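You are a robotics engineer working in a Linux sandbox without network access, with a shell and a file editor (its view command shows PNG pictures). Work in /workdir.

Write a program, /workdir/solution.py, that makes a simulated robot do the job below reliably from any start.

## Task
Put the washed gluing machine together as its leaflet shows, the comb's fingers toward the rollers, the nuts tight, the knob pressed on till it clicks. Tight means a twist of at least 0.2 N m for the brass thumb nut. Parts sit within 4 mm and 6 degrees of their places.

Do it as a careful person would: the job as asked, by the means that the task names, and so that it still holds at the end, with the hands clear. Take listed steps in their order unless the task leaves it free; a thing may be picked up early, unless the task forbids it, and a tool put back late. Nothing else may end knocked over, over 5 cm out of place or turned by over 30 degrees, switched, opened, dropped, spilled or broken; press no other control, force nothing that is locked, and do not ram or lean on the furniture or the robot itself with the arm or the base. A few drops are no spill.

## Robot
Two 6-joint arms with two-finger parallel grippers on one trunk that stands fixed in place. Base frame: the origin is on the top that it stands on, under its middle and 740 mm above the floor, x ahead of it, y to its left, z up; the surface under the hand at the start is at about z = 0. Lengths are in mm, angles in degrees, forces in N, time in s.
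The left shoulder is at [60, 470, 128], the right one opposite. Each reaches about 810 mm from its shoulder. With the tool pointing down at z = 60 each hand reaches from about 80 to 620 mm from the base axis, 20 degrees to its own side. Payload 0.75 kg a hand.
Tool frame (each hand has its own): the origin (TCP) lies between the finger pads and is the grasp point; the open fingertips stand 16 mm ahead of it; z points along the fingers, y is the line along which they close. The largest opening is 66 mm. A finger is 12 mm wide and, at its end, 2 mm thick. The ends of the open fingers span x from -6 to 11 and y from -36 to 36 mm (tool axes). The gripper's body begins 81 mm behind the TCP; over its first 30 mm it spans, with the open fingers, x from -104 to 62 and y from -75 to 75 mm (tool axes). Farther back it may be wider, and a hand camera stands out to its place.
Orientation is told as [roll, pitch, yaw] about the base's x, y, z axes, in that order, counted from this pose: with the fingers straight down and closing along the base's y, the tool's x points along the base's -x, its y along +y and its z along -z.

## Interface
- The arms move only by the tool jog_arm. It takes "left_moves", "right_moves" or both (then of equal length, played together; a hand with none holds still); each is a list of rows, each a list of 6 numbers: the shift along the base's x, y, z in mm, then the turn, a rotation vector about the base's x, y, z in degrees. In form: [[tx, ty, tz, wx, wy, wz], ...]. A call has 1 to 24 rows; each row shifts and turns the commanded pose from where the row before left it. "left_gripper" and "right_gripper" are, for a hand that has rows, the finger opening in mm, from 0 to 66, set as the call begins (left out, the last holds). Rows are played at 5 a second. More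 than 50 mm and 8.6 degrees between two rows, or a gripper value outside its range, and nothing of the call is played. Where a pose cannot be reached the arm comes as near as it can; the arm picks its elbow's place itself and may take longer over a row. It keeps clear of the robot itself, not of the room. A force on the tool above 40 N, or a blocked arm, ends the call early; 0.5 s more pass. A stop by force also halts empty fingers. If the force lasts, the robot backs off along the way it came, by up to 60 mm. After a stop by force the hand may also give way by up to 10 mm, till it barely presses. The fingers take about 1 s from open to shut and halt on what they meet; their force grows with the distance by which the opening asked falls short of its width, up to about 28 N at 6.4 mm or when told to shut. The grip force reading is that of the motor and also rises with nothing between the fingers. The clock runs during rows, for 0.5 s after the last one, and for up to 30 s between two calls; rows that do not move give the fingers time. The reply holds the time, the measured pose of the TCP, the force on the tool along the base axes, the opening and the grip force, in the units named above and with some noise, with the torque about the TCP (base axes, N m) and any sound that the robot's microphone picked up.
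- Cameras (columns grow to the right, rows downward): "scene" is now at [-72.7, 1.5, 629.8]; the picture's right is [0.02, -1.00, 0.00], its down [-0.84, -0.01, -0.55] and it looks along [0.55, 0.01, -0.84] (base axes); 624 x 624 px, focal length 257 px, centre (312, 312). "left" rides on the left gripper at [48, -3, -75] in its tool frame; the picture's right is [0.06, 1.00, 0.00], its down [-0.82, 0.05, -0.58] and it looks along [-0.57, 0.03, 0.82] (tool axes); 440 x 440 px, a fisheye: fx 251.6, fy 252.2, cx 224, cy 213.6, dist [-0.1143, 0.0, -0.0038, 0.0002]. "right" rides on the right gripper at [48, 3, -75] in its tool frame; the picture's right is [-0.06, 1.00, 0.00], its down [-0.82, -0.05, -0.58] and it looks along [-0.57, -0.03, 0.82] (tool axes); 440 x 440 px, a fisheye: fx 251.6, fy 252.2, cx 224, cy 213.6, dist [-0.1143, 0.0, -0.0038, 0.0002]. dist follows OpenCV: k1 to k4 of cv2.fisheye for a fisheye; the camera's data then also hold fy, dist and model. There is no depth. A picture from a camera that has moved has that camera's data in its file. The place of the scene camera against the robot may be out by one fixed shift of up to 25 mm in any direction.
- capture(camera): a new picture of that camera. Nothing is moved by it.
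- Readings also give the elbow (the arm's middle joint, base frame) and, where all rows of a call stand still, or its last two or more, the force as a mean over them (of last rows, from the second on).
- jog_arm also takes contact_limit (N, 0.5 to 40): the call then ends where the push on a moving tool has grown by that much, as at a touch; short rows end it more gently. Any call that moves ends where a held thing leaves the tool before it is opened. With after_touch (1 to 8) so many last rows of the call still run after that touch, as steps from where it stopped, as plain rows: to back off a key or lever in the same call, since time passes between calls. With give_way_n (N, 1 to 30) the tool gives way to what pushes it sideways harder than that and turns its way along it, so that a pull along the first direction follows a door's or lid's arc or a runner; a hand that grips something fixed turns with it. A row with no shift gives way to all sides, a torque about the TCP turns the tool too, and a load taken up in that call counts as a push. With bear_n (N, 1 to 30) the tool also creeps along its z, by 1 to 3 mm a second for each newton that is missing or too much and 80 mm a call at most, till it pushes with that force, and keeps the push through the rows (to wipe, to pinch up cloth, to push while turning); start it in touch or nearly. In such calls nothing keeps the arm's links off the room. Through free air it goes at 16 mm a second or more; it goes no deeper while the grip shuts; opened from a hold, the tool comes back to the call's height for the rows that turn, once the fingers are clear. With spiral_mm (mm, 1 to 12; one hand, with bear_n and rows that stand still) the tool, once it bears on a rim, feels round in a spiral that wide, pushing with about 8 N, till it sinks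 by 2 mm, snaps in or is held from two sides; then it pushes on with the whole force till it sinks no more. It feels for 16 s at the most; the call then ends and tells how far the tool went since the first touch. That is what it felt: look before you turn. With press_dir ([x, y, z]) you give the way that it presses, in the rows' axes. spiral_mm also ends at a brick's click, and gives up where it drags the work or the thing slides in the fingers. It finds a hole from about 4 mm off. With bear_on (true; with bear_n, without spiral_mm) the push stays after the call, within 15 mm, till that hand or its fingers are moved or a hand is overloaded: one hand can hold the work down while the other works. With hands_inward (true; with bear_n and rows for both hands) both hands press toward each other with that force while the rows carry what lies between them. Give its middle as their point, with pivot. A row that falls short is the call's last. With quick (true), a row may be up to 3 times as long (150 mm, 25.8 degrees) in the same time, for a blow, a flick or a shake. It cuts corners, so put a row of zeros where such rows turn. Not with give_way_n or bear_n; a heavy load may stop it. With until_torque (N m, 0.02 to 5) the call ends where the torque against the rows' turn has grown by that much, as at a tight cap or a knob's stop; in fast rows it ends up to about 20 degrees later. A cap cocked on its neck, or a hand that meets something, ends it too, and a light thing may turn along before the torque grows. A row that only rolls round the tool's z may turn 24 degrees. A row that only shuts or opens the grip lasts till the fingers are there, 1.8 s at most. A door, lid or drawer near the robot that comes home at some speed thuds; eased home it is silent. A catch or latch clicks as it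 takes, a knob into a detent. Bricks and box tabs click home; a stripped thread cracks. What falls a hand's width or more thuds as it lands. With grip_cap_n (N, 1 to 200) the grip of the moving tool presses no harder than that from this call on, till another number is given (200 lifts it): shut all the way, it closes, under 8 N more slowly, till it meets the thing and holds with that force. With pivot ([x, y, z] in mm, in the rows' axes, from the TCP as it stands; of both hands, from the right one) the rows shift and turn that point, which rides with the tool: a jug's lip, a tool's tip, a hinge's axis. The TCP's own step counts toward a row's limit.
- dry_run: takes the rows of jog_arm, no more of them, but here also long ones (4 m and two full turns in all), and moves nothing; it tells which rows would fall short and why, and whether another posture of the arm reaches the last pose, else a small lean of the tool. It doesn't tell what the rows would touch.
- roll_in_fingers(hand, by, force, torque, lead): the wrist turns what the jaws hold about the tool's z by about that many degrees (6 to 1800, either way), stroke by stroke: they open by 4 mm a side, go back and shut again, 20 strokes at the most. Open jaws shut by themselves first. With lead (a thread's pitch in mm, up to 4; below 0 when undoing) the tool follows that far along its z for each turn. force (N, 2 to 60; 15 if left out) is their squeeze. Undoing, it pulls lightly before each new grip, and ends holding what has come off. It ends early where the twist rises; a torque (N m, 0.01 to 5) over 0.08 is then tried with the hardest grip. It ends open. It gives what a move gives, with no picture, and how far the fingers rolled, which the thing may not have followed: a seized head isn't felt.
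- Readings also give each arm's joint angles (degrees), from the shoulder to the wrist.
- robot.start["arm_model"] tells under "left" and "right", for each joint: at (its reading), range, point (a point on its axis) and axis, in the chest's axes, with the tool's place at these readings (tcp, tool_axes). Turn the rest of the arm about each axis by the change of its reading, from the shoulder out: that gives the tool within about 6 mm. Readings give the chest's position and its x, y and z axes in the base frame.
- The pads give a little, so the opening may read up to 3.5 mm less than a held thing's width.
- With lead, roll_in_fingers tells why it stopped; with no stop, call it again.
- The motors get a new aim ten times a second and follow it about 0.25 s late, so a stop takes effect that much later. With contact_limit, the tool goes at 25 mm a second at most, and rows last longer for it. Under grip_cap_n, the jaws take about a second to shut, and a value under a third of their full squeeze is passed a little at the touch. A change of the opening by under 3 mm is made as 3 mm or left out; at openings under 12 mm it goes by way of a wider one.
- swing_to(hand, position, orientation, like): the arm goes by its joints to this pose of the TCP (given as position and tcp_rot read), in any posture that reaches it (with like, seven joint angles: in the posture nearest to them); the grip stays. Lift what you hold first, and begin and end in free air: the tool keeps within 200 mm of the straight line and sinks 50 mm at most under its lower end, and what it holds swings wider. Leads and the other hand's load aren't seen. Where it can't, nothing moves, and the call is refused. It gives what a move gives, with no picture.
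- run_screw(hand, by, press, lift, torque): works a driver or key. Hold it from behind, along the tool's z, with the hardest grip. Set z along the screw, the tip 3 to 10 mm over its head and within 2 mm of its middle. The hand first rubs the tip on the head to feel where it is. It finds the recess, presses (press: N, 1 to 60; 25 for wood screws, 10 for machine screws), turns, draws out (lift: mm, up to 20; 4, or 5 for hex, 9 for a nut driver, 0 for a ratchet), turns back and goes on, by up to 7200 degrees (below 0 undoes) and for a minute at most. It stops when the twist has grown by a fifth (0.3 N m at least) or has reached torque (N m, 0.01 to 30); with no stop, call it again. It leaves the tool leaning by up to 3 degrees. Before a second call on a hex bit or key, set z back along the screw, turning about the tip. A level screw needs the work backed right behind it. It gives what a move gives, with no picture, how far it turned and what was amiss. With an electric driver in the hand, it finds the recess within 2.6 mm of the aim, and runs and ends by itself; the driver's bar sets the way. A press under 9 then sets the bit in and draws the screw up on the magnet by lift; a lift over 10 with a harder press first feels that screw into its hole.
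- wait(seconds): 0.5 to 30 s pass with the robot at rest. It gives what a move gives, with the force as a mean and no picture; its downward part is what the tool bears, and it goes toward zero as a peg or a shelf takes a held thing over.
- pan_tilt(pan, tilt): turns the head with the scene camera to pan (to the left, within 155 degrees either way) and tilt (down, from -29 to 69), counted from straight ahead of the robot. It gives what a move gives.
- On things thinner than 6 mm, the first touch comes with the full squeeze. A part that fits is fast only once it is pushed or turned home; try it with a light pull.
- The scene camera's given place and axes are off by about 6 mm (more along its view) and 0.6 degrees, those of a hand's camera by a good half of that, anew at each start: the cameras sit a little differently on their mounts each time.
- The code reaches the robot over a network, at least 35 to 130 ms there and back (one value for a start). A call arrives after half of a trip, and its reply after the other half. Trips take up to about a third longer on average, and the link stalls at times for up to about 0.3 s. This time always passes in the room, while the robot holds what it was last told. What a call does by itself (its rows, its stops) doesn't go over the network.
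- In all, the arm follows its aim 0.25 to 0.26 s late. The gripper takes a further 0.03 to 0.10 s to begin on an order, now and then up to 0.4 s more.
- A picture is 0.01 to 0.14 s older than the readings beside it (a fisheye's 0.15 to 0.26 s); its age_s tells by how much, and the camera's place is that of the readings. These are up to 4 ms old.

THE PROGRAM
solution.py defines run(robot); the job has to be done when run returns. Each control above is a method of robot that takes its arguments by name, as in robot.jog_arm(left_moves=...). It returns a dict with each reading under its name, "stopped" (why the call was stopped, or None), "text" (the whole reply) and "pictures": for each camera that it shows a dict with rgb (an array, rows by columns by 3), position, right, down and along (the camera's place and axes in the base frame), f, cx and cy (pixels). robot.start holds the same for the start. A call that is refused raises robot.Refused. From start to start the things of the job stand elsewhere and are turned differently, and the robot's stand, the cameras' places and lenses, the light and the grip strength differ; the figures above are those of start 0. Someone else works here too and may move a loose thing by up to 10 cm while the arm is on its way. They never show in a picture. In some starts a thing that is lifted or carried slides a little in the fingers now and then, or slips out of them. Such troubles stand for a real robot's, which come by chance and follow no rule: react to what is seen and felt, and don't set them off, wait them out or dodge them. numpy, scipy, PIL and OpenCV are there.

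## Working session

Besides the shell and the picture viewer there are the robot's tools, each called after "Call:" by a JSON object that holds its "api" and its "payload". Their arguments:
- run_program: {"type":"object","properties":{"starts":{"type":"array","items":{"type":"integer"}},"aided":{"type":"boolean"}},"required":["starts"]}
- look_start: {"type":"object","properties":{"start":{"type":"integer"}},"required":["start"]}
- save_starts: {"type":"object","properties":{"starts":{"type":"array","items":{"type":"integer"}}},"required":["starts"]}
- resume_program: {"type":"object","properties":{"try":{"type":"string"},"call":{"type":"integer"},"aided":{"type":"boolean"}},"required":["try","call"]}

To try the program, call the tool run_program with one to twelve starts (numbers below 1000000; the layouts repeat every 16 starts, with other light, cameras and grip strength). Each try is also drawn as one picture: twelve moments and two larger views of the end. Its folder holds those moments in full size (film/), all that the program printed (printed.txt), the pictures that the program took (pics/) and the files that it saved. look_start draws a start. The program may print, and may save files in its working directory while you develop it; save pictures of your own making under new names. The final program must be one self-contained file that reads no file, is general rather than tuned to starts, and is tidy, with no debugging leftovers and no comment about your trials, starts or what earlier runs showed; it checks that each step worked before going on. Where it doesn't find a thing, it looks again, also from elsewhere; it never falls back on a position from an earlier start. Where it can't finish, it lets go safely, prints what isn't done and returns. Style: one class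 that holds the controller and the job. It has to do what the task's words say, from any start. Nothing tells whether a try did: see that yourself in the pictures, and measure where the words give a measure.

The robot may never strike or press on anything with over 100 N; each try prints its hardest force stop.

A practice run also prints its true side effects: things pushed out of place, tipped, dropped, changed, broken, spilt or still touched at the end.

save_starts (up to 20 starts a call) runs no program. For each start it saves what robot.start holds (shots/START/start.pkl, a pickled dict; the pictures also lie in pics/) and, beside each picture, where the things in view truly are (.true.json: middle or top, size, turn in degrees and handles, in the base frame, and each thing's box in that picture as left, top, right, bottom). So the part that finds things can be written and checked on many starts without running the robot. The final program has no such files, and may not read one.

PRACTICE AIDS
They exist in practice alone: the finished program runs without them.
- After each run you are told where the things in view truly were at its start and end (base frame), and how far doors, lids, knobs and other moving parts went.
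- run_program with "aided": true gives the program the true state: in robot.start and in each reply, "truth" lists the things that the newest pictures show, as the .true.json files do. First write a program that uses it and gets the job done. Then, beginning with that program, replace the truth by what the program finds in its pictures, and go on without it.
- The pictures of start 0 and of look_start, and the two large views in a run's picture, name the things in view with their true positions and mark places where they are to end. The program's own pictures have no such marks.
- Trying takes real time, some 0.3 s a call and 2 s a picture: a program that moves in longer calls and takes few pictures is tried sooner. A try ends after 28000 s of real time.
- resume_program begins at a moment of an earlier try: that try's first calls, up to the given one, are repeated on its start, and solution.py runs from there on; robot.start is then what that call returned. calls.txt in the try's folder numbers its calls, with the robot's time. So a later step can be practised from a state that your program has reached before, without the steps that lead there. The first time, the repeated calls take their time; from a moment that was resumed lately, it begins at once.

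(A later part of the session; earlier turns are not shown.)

View /tmp/all0.png

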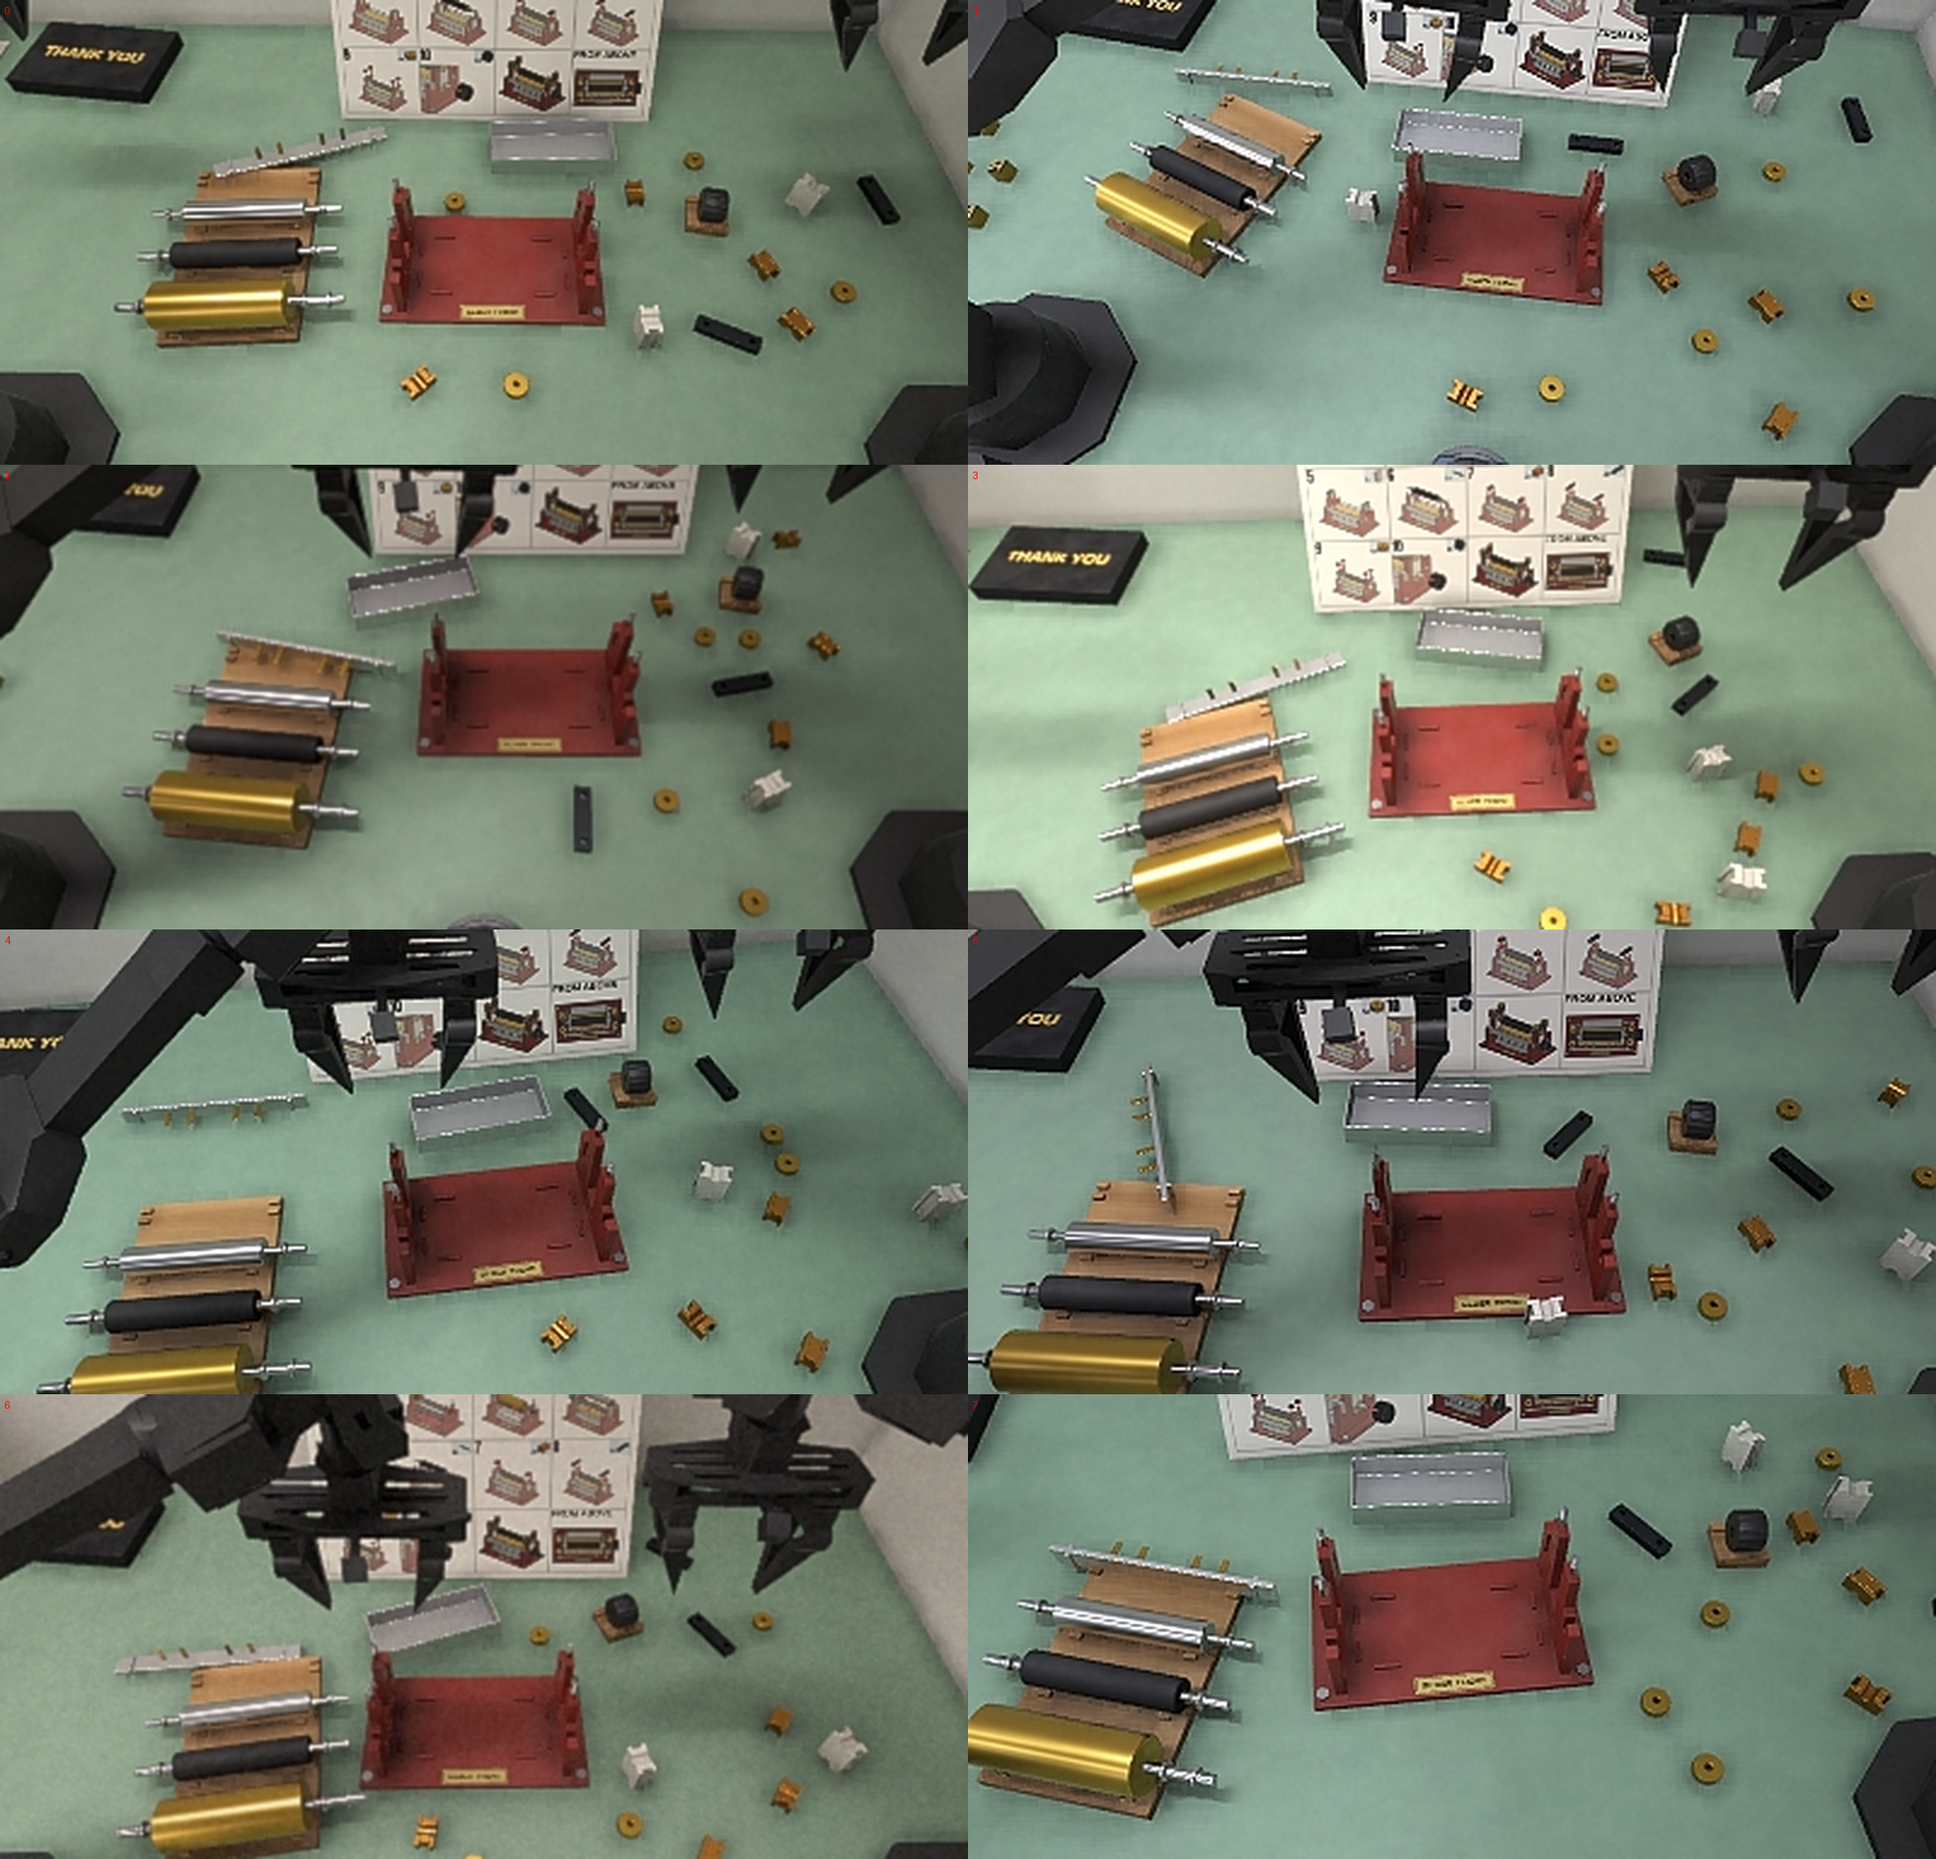

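View /tmp/all1.png

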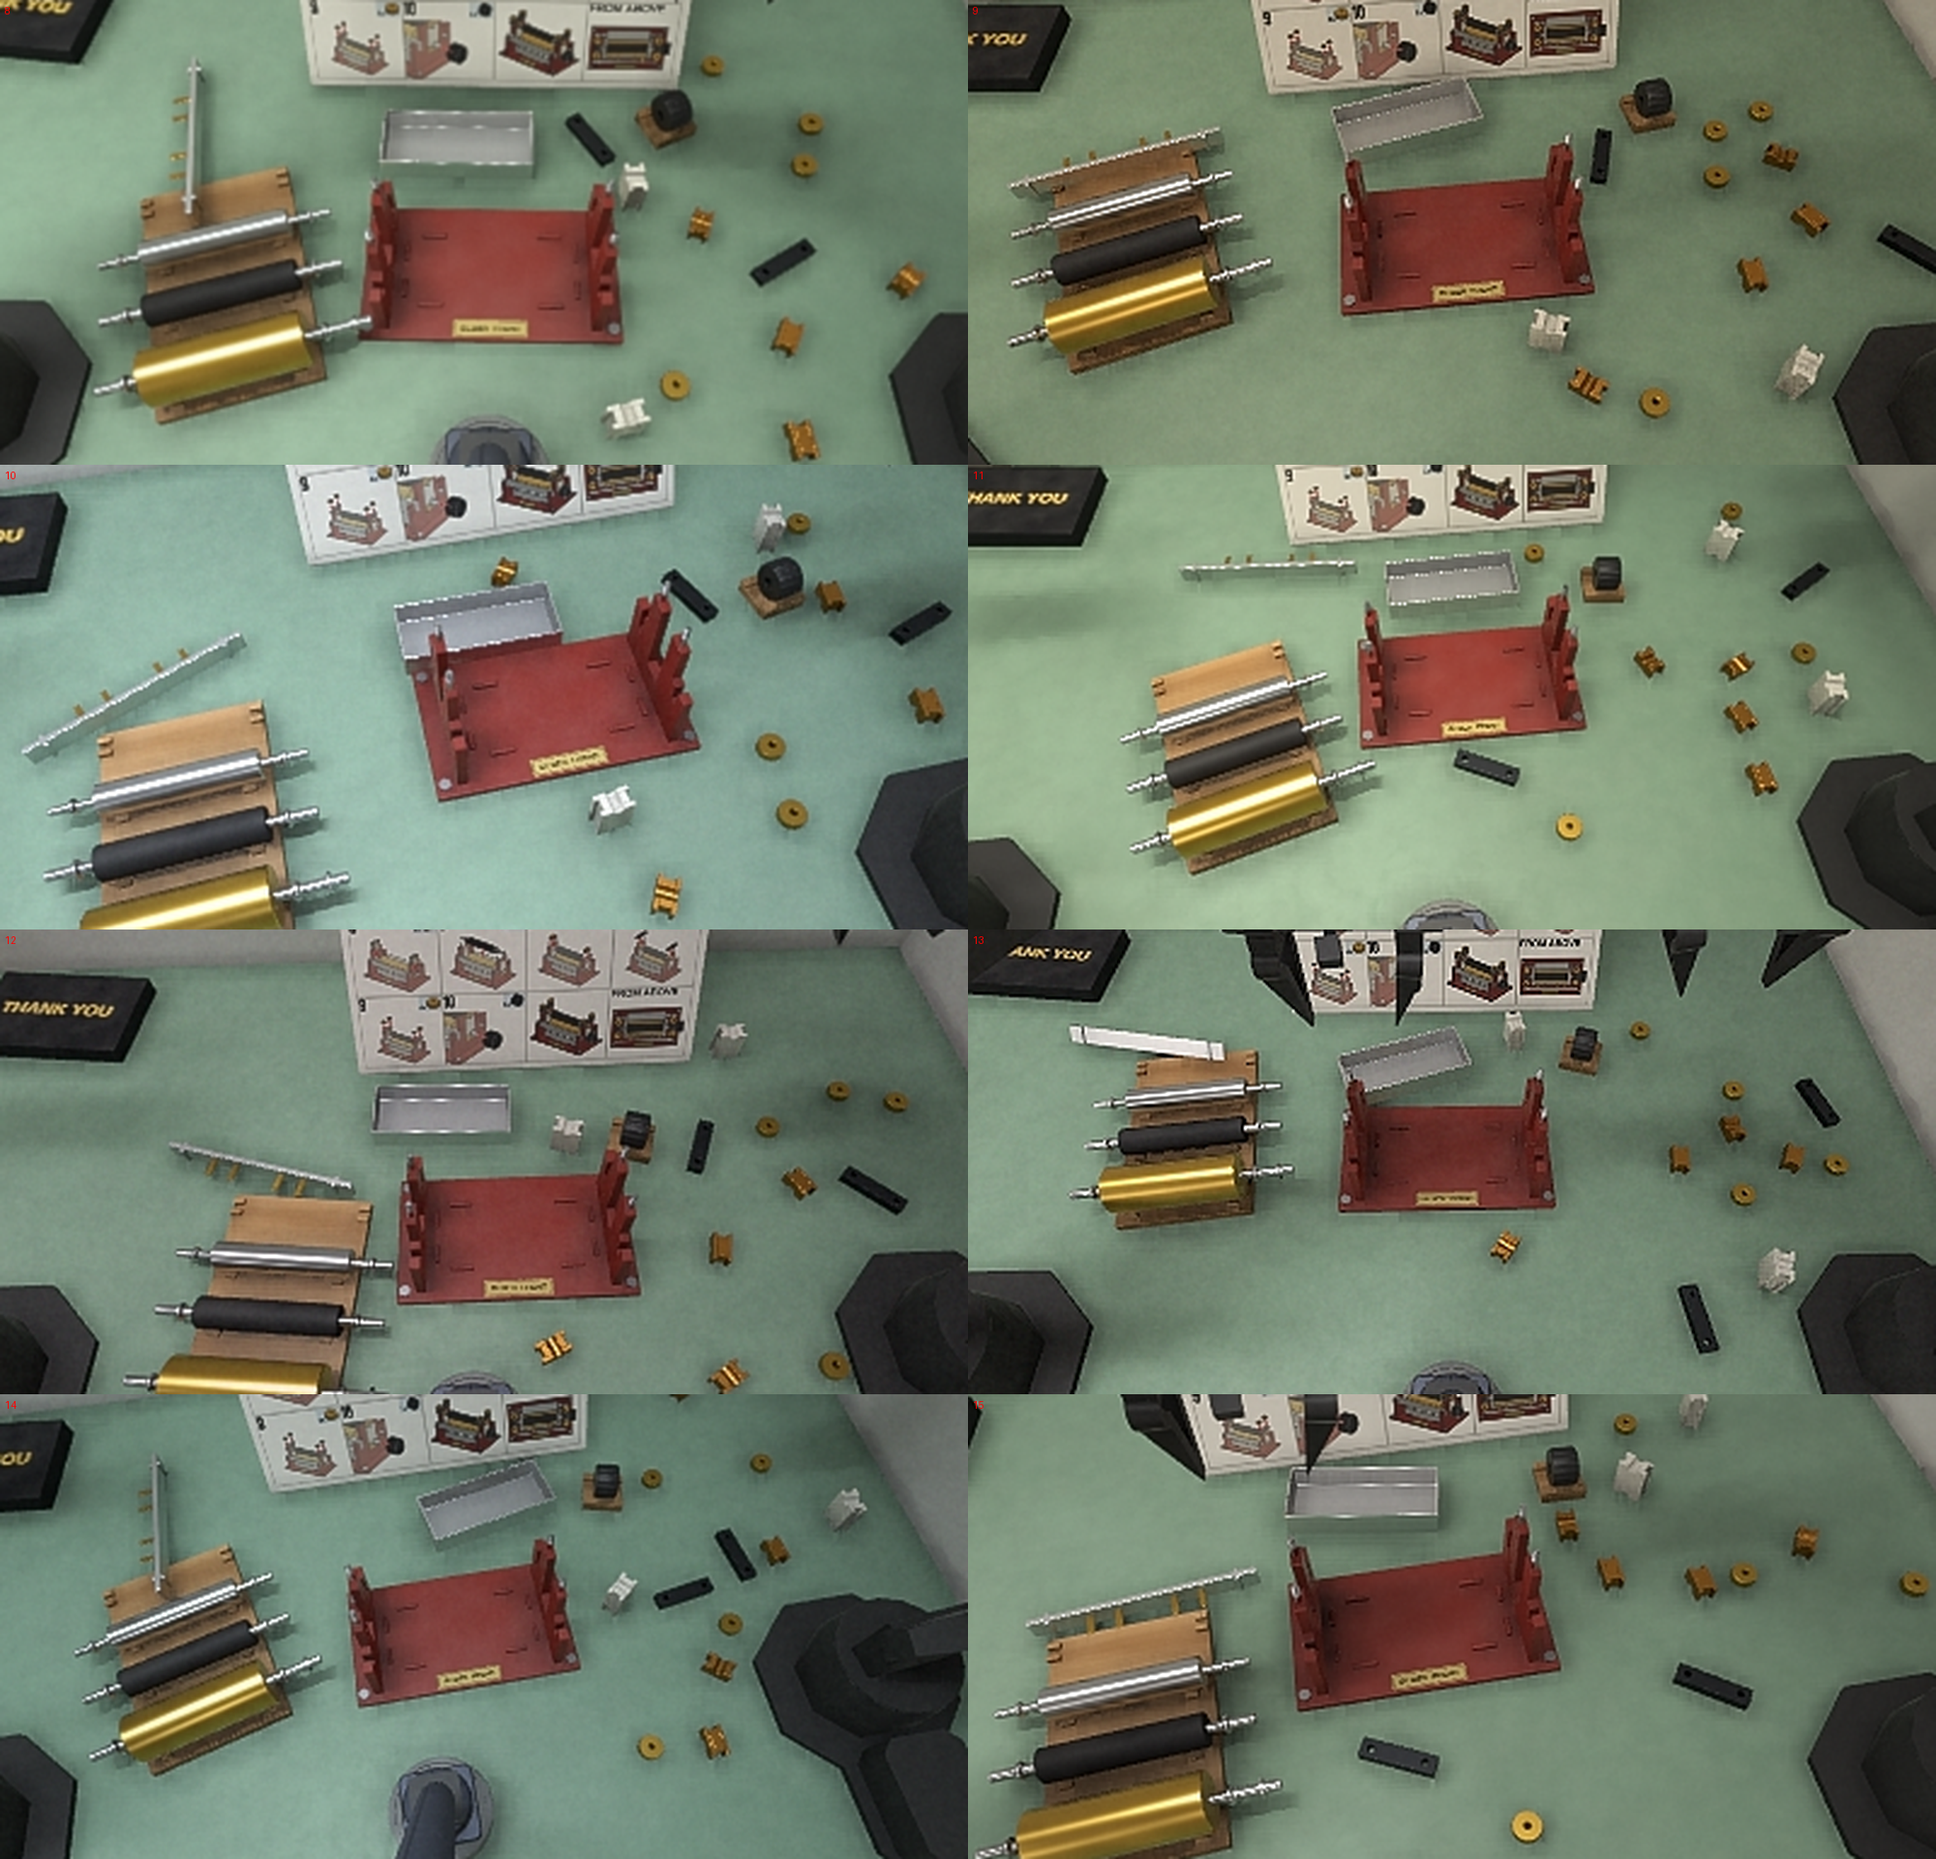

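```bash
mkdir -p /workdir/dev && cd /workdir && cat > solution.py <<'EOF'
import os, sys, time, pickle
import numpy as np
from scipy.spatial.transform import Rotation as Rot
R0=np.diag([-1.,1,-1])
def rot_of(rpy): return Rot.from_euler('xyz',rpy,degrees=True).as_matrix()@R0
def run(robot):
    print(os.getcwd(), os.listdir('.'), os.path.exists('/workdir/dev'), os.cpu_count(), sys.version)
    print([a for a in dir(robot) if not a.startswith('_')])
    last=[robot.start]
    log=[]
    def pose(h):
        r=last[0]; return np.array(r[h+'_position']), rot_of(r[h+'_tcp_rot'])
    def goto(h,p,rpy,n=2):
        for k in range(n):
            p0,Ra=pose(h); d=np.array(p)-p0; w=Rot.from_matrix(rot_of(rpy)@Ra.T).as_rotvec(degrees=True)
            m=int(max(np.linalg.norm(d)/30,np.linalg.norm(w)/7,0))+1
            rows=[list(np.r_[d,w]/m)]*m+[[0]*6]*2
            for i in range(0,len(rows),24):
                t=time.time()
                last[0]=robot.jog_arm(**{h+'_moves':rows[i:i+24]})
                print('jog',round(time.time()-t,2),last[0]['time_s'],last[0]['stopped'],last[0][h+'_position'],last[0][h+'_tcp_rot'],last[0][h+'_contact_force'],list(last[0].get('pictures',{})))
    def cap(c):
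        t=time.time(); r=robot.capture(camera=c); print('cap',round(time.time()-t,2),r.get('time_s'),list(r.keys())); log.append(r); return r
    print(robot.start.get('truth'))
    goto('right',[400,-150,260],[0,-30,0]); print(last[0]['text']); r=cap('right'); print(r['text']); print(r.get('truth'))
    goto('right',[470,-20,200],[0,-35,0]); cap('right')
    for z in (215,140,70):
        for y in (-160,-60,40,140):
            goto('right',[500+(z-70)*0.2,y,z+10],[0,-30,0],1); cap('right')
    goto('right',[420,0,260],[0,0,0],1)
    goto('right',[330,-10,220],[0,0,0]); cap('right'); cap('scene')
    pickle.dump(log,open('log.pkl','wb'))
EOF
```

```text
(no output)
```

Call:
{"api": "run_program", "payload": {"starts": [0], "aided": true}}

```text
start 0: the program ran to its end; ended at 32 s after 35 calls; force stops 0; side effects: none; picture: runs/002_start0/film.png
truly, at the start (base frame, mm): glue pan middle [482.0, -75.0, 14.0], turned 92.0 degrees; bronze half bearing middle [157.0, 75.0, 8.0], turned 44.0 degrees; white spacer block middle [400.0, -383.0, 21.0], turned -49.0 degrees; bronze half bearing middle [230.0, -333.0, 8.0], turned -56.0 degrees; black cap bar middle [218.0, -255.0, 6.0], turned -24.0 degrees; bronze half bearing middle [410.0, -177.0, 8.0], turned -88.0 degrees; white spacer block middle [217.0, -165.0, 21.0], turned 94.0 degrees; bronze half bearing middle [305.0, -315.0, 8.0], turned -69.0 degrees; black cap bar middle [406.0, -481.0, 6.0], turned 100.0 degrees; brass glue roller middle [231.0, 277.0, 38.0], turned -177.0 degrees; rubber feed roller middle [300.0, 289.0, 28.0], turned -177.0 degrees; steel metering roller middle [360.0, 293.0, 27.0], turned -177.0 degrees; pick-off comb middle [468.0, 248.0, 22.0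], turned 113.0 degrees; brass thumb nut middle [271.0, -396.0, 7.0], turned 132.0 degrees; brass thumb nut middle [392.0, 48.0, 7.0], turned 55.0 degrees; brass thumb nut middle [155.0, -25.0, 7.0], turned -167.0 degrees
truly, at the end (base frame, mm): glue pan middle [482.0, -75.0, 14.0], turned 92.0 degrees; bronze half bearing middle [157.0, 75.0, 8.0], turned 44.0 degrees; white spacer block middle [400.0, -383.0, 21.0], turned -49.0 degrees; bronze half bearing middle [230.0, -333.0, 8.0], turned -56.0 degrees; black cap bar middle [218.0, -255.0, 6.0], turned -24.0 degrees; bronze half bearing middle [410.0, -177.0, 8.0], turned -88.0 degrees; white spacer block middle [217.0, -165.0, 21.0], turned 94.0 degrees; bronze half bearing middle [305.0, -315.0, 8.0], turned -69.0 degrees; black cap bar middle [406.0, -481.0, 6.0], turned 100.0 degrees; brass glue roller middle [231.0, 277.0, 38.0], turned -177.0 degrees; rubber feed roller middle [300.0, 289.0, 28.0], turned -177.0 degrees; steel metering roller middle [360.0, 293.0, 27.0], turned -177.0 degrees; pick-off comb middle [468.0, 248.0, 22.0], turned 113.0 degrees; brass thumb nut middle [271.0, -396.0, 7.0], turned 132.0 degrees; brass thumb nut middle [392.0, 48.0, 7.0], turned 55.0 degrees; brass thumb nut middle [155.0, -25.0, 7.0], turned -167.0 degrees
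0, 'tilt': 0, 'foot_top_z': [0.0, 13.0]}, {'name': 'brass thumb nut', 'centre': [155.0, -25.0, 7.0], 'size': [26.0, 26.0, 13.0], 'yaw': -167.0, 'tilt': 0, 'foot_top_z': [0.0, 13.0]}]
jog 0.97 6.0 None [474.1, -21.8, 195.4] [0.3, -34.8, -0.9] [-5.1, -7.3, -2.6] []
jog 0.65 7.3 None [471.1, -18.5, 196.5] [0.2, -35.0, -0.4] [3.0, 5.8, 1.6] []
cap 0.62 None ['stopped', 'text', 'taken', 'truth', 'pictures']
jog 0.94 9.6 None [528.3, -157.2, 222.0] [-0.6, -29.4, 0.6] [6.6, 5.3, 2.3] []
cap 0.51 None ['stopped', 'text', 'taken', 'truth', 'pictures']
jog 0.8 11.4 None [526.1, -73.9, 236.0] [1.0, -30.4, -0.3] [-3.8, -3.6, -1.0] []
cap 0.6 None ['stopped', 'text', 'taken', 'truth', 'pictures']
jog 0.37 12.4 None [526.5, -73.5, 235.0] [0.9, -30.4, -0.3] [-2.3, -3.9, -0.3] []
cap 0.49 None ['stopped', 'text', 'taken', 'truth', 'pictures']
jog 0.41 13.3 None [526.6, -73.1, 234.1] [1.0, -30.4, -0.4] [-2.6, -3.0, -0.5] []
cap 0.54 None ['stopped', 'text', 'taken', 'truth', 'pictures']
jog 0.94 15.7 None [508.2, -158.2, 137.7] [-0.7, -29.5, 0.9] [5.4, 5.7, 0.5] []
cap 0.6 None ['stopped', 'text', 'taken', 'truth', 'pictures']
jog 0.83 17.6 None [515.2, -63.1, 158.4] [0.2, -30.4, -0.4] [-6.1, -7.6, -1.8] []
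cap 0.61 None ['stopped', 'text', 'taken', 'truth', 'pictures']
jog 0.48 18.8 None [513.3, -20.2, 152.9] [-0.1, -30.2, -0.2] [-3.5, -4.1, -0.3] []
cap 0.55 None ['stopped', 'text', 'taken', 'truth', 'pictures']
jog 0.37 19.9 None [513.8, -19.4, 156.2] [0.4, -30.6, -0.5] [-1.4, -3.1, 0.4] []
cap 0.52 None ['stopped', 'text', 'taken', 'truth', 'pictures']
jog 1.1 22.4 None [500.4, -158.2, 75.2] [-0.5, -29.6, 0.5] [4.8, 3.8, -0.6] []
cap 0.6 None ['stopped', 'text', 'taken', 'truth', 'pictures']
jog 0.84 24.4 None [500.3, -64.3, 86.7] [0.2, -30.6, -0.1] [-4.2, -6.9, -0.1] []
cap 0.66 None ['stopped', 'text', 'taken', 'truth', 'pictures']
jog 0.73 26.0 None [500.7, 14.4, 80.6] [0.2, -30.1, -0.5] [-2.7, -2.9, 1.3] []
cap 0.59 None ['stopped', 'text', 'taken', 'truth', 'pictures']
jog 0.4 27.0 None [499.5, 16.1, 79.9] [0.3, -30.1, -0.5] [-1.3, -3.2, 0.4] []
cap 0.59 None ['stopped', 'text', 'taken', 'truth', 'pictures']
jog 0.5 28.2 None [495.3, 13.3, 80.5] [-0.2, -28.5, -0.1] [-1.6, -2.1, 0.6] []
jog 0.82 30.0 None [384.2, -4.4, 175.7] [-0.8, -8.3, -0.3] [0.4, 1.3, -1.0] []
jog 0.76 31.2 None [344.4, -7.6, 207.7] [0.2, -3.1, -0.2] [2.4, 5.7, 1.1] []
cap 0.55 None ['stopped', 'text', 'taken', 'truth', 'pictures']
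cap 0.6 None ['stopped', 'text', 'taken', 'truth', 'pictures']
```

```bash
cd /workdir; ls runs/002_start0 runs/002_start0/*/; cut -c1-600 runs/002_start0/printed.txt | head -50; head -20 runs/002_start0/calls.txt | cut -c1-300
```

```text
runs/002_start0:
calls.txt
film
film.png
log.pkl
pics
printed.txt
solution.py

runs/002_start0/film/:
00_0s.png
01_6s.png
02_6s.png
03_11s.png
04_18s.png
05_18s.png
06_24s.png
07_24s.png
08_30s.png
09_32s.png
10_32s.png
11_32s.png

runs/002_start0/pics/:
000_left.json
000_left.png
000_right.json
000_right.png
000_scene.json
000_scene.png
003_right.json
003_right.png
007_right.json
007_right.png
009_right.json
009_right.png
012_right.json
012_right.png
014_right.json
014_right.png
016_right.json
016_right.png
018_right.json
018_right.png
021_right.json
021_right.png
023_right.json
023_right.png
025_right.json
025_right.png
027_right.json
027_right.png
030_right.json
030_right.png
032_right.json
032_right.png
034_right.json
034_right.png
039_right.json
039_right.png
040_scene.json
040_scene.png
/workdir/runs/002_start0 ['.link', 'solution.py', 'printed.txt', 'pics'] True 2 3.13.15 (main, Aug  5 2026, 12:25:43) [GCC 15.3.0]
['Refused', 'start']
[{'name': 'glue pan', 'centre': [482.0, -75.0, 14.0], 'size': [160.0, 68.0, 28.0], 'yaw': 92.0, 'tilt': 0, 'foot_top_z': [0.0, 28.0]}, {'name': 'bronze half bearing', 'centre': [157.0, 75.0, 8.0], 'size': [19.0, 32.0, 16.0], 'yaw': 44.0, 'tilt': 0, 'foot_top_z': [0.0, 16.0]}, {'name': 'white spacer block', 'centre': [400.0, -383.0, 21.0], 'size': [19.0, 32.0, 42.0], 'yaw': -49.0, 'tilt': 0, 'foot_top_z': [0.0, 42.0]}, {'name': 'bronze half bearing', 'centre': [230.0, -333.0, 8.0], 'size': [19.0, 32.0, 16.0], 'yaw': -56.0, 'tilt': 180, 'foot_top_z': [0.0, 16.0]}, {'name': 'black cap bar', 'cent
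jog 1.02 2.4 None [396.7, -152.0, 256.3] [-1.0, -29.8, 1.0] [-2.0, -3.3, -2.0] []
jog 0.53 3.6 None [399.0, -148.2, 260.2] [-0.1, -30.2, 0.3] [-3.0, -4.0, -2.2] []
time_s: 3.6
left_position: [395.8, 469.3, 262.4]
left_tcp_rot: [0.1, 1.2, -0.1]
left_contact_force: [-0.2, 0.5, -0.8]
left_mean force: [0.15, -0.39, -0.34]
left_moment: [-0.01, -0.05, -0.01]
left_finger_gap: 65.9
left_grasp_force: 0.0
left_joint angles: [0.2, -3.5, 0.0, 87.5, -0.1, 97.1, 0.0]
left_elbow: [100.9, 469.9, 430.9]
right_position: [399.0, -148.2, 260.2]
right_tcp_rot: [-0.1, -30.2, 0.3]
right_contact_force: [-3.0, -4.0, -2.2]
right_mean force: [-3.18, -3.99, -2.33]
right_moment: [-0.01, -0.05, 0.07]
right_finger_gap: 65.9
right_grasp_force: 0.1
right_joint angles: [53.4, 8.0, 0.0, 78.9, -24.6, 75.3, 55.6]
right_elbow: [120.1, -389.2, 417.1]
right joints allow a turn about the tool's z of: [120.0, -230.0]
chest position: [0.1, -0.0, 128.1]
chest axes: [[1.0, 0.0, 0.0], [0.0, 1.0, 0.0], [0.0, 0.0, 1.0]]
head pan, tilt: [1.0, 56.7]
cap 0.65 None ['stopped', 'text', 'taken', 'truth', 'pictures']
taken
[{'name': 'glue pan', 'centre': [482.0, -75.0, 14.0], 'size': [160.0, 68.0, 28.0], 'yaw': 92.0, 'tilt': 0, 'foot_top_z': [0.0, 28.0]}, {'name': 'bronze half bearing', 'centre': [157.0, 75.0, 8.0], 'size': [19.0, 32.0, 16.0], 'yaw': 44.0, 'tilt': 0, 'foot_top_z': [0.0, 16.0]}, {'name': 'white spacer block', 'centre': [400.0, -383.0, 21.0], 'size': [19.0, 32.0, 42.0], 'yaw': -49.0, 'tilt': 0, 'foot_top_z': [0.0, 42.0]}, {'name': 'bronze half bearing', 'centre': [230.0, -333.0, 8.0], 'size': [19.0, 32.0, 16.0], 'yaw': -56.0, 'tilt': 180, 'foot_top_z': [0.0, 16.0]}, {'name': 'black cap bar', 'cent
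jog 0.97 6.0 None [474.1, -21.8, 195.4] [0.3, -34.8, -0.9] [-5.1, -7.3, -2.6] []
jog 0.65 7.3 None [471.1, -18.5, 196.5] [0.2, -35.0, -0.4] [3.0, 5.8, 1.6] []
cap 0.62 None ['stopped', 'text', 'taken', 'truth', 'pictures']
jog 0.94 9.6 None [528.3, -157.2, 222.0] [-0.6, -29.4, 0.6] [6.6, 5.3, 2.3] []
cap 0.51 None ['stopped', 'text', 'taken', 'truth', 'pictures']
jog 0.8 11.4 None [526.1, -73.9, 236.0] [1.0, -30.4, -0.3] [-3.8, -3.6, -1.0] []
cap 0.6 None ['stopped', 'text', 'taken', 'truth', 'pictures']
jog 0.37 12.4 None [526.5, -73.5, 235.0] [0.9, -30.4, -0.3] [-2.3, -3.9, -0.3] []
cap 0.49 None ['stopped', 'text', 'taken', 'truth', 'pictures']
jog 0.41 13.3 None [526.6, -73.1, 234.1] [1.0, -30.4, -0.4] [-2.6, -3.0, -0.5] []
cap 0.54 None ['stopped', 'text', 'taken', 'truth', 'pictures']
jog 0.94 15.7 None [508.2, -158.2, 137.7] [-0.7, -29.5, 0.9] [5.4, 5.7, 0.5] []
cap 0.6 None ['stopped', 'text', 'taken', 'truth', 'pictures']
jog 0.83 17.6 None [515.2, -63.1, 158.4] [0.2, -30.4, -0.4] [-6.1, -7.6, -1.8] []
cap 0.61 None ['stopped', 'text', 'taken', 'truth', 'pictures']
jog 0.48 18.8 None [513.3, -20.2, 152.9] [-0.1, -30.2, -0.2] [-3.5, -4.1, -0.3] []
cap 0.55 None ['stopped', 'text', 'taken', 'truth', 'pictures']
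jog 0.37 19.9 None [513.8, -19.4, 156.2] [0.4, -30.6, -0.5] [-1.4, -3.1, 0.4] []
cap 0.52 None ['stopped', 'text', 'taken', 'truth', 'pictures']
1 2.4 s jog_arm
2 3.6 s jog_arm
3 3.8 s capture
4 6.0 s jog_arm
5 7.3 s jog_arm
6 7.4 s capture
7 9.6 s jog_arm
8 9.7 s capture
9 11.4 s jog_arm
10 11.5 s capture
11 12.4 s jog_arm
12 12.5 s capture
13 13.3 s jog_arm
14 13.5 s capture
15 15.7 s jog_arm
16 15.8 s capture
17 17.6 s jog_arm
18 17.8 s capture
19 18.8 s jog_arm
20 19.0 s capture
```

View /workdir/runs/002_start0/film.png

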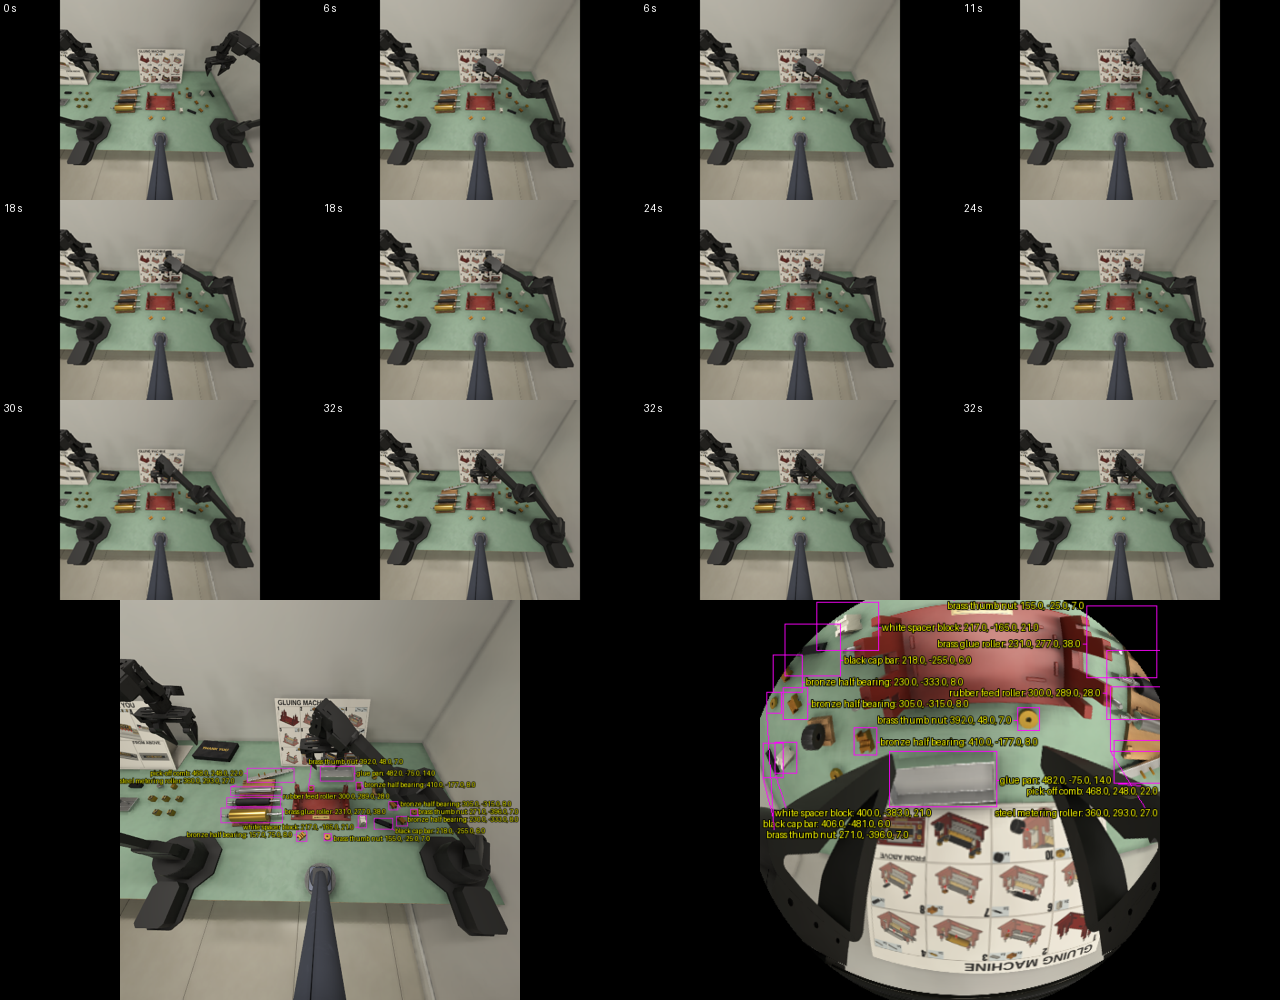

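```bash
cd /workdir; python3 -c "
from PIL import Image
fs=['007','009','012','018','021','023','027','030','032']
W=Image.new('RGB',(3*660,3*660))
for i,f in enumerate(fs):
    W.paste(Image.open(f'runs/002_start0/pics/{f}_right.png').rotate(180).resize((660,660),Image.LANCZOS),((i%3)*660,(i//3)*660))
W.save('/tmp/a.png')
"
```

```text
(no output)
```

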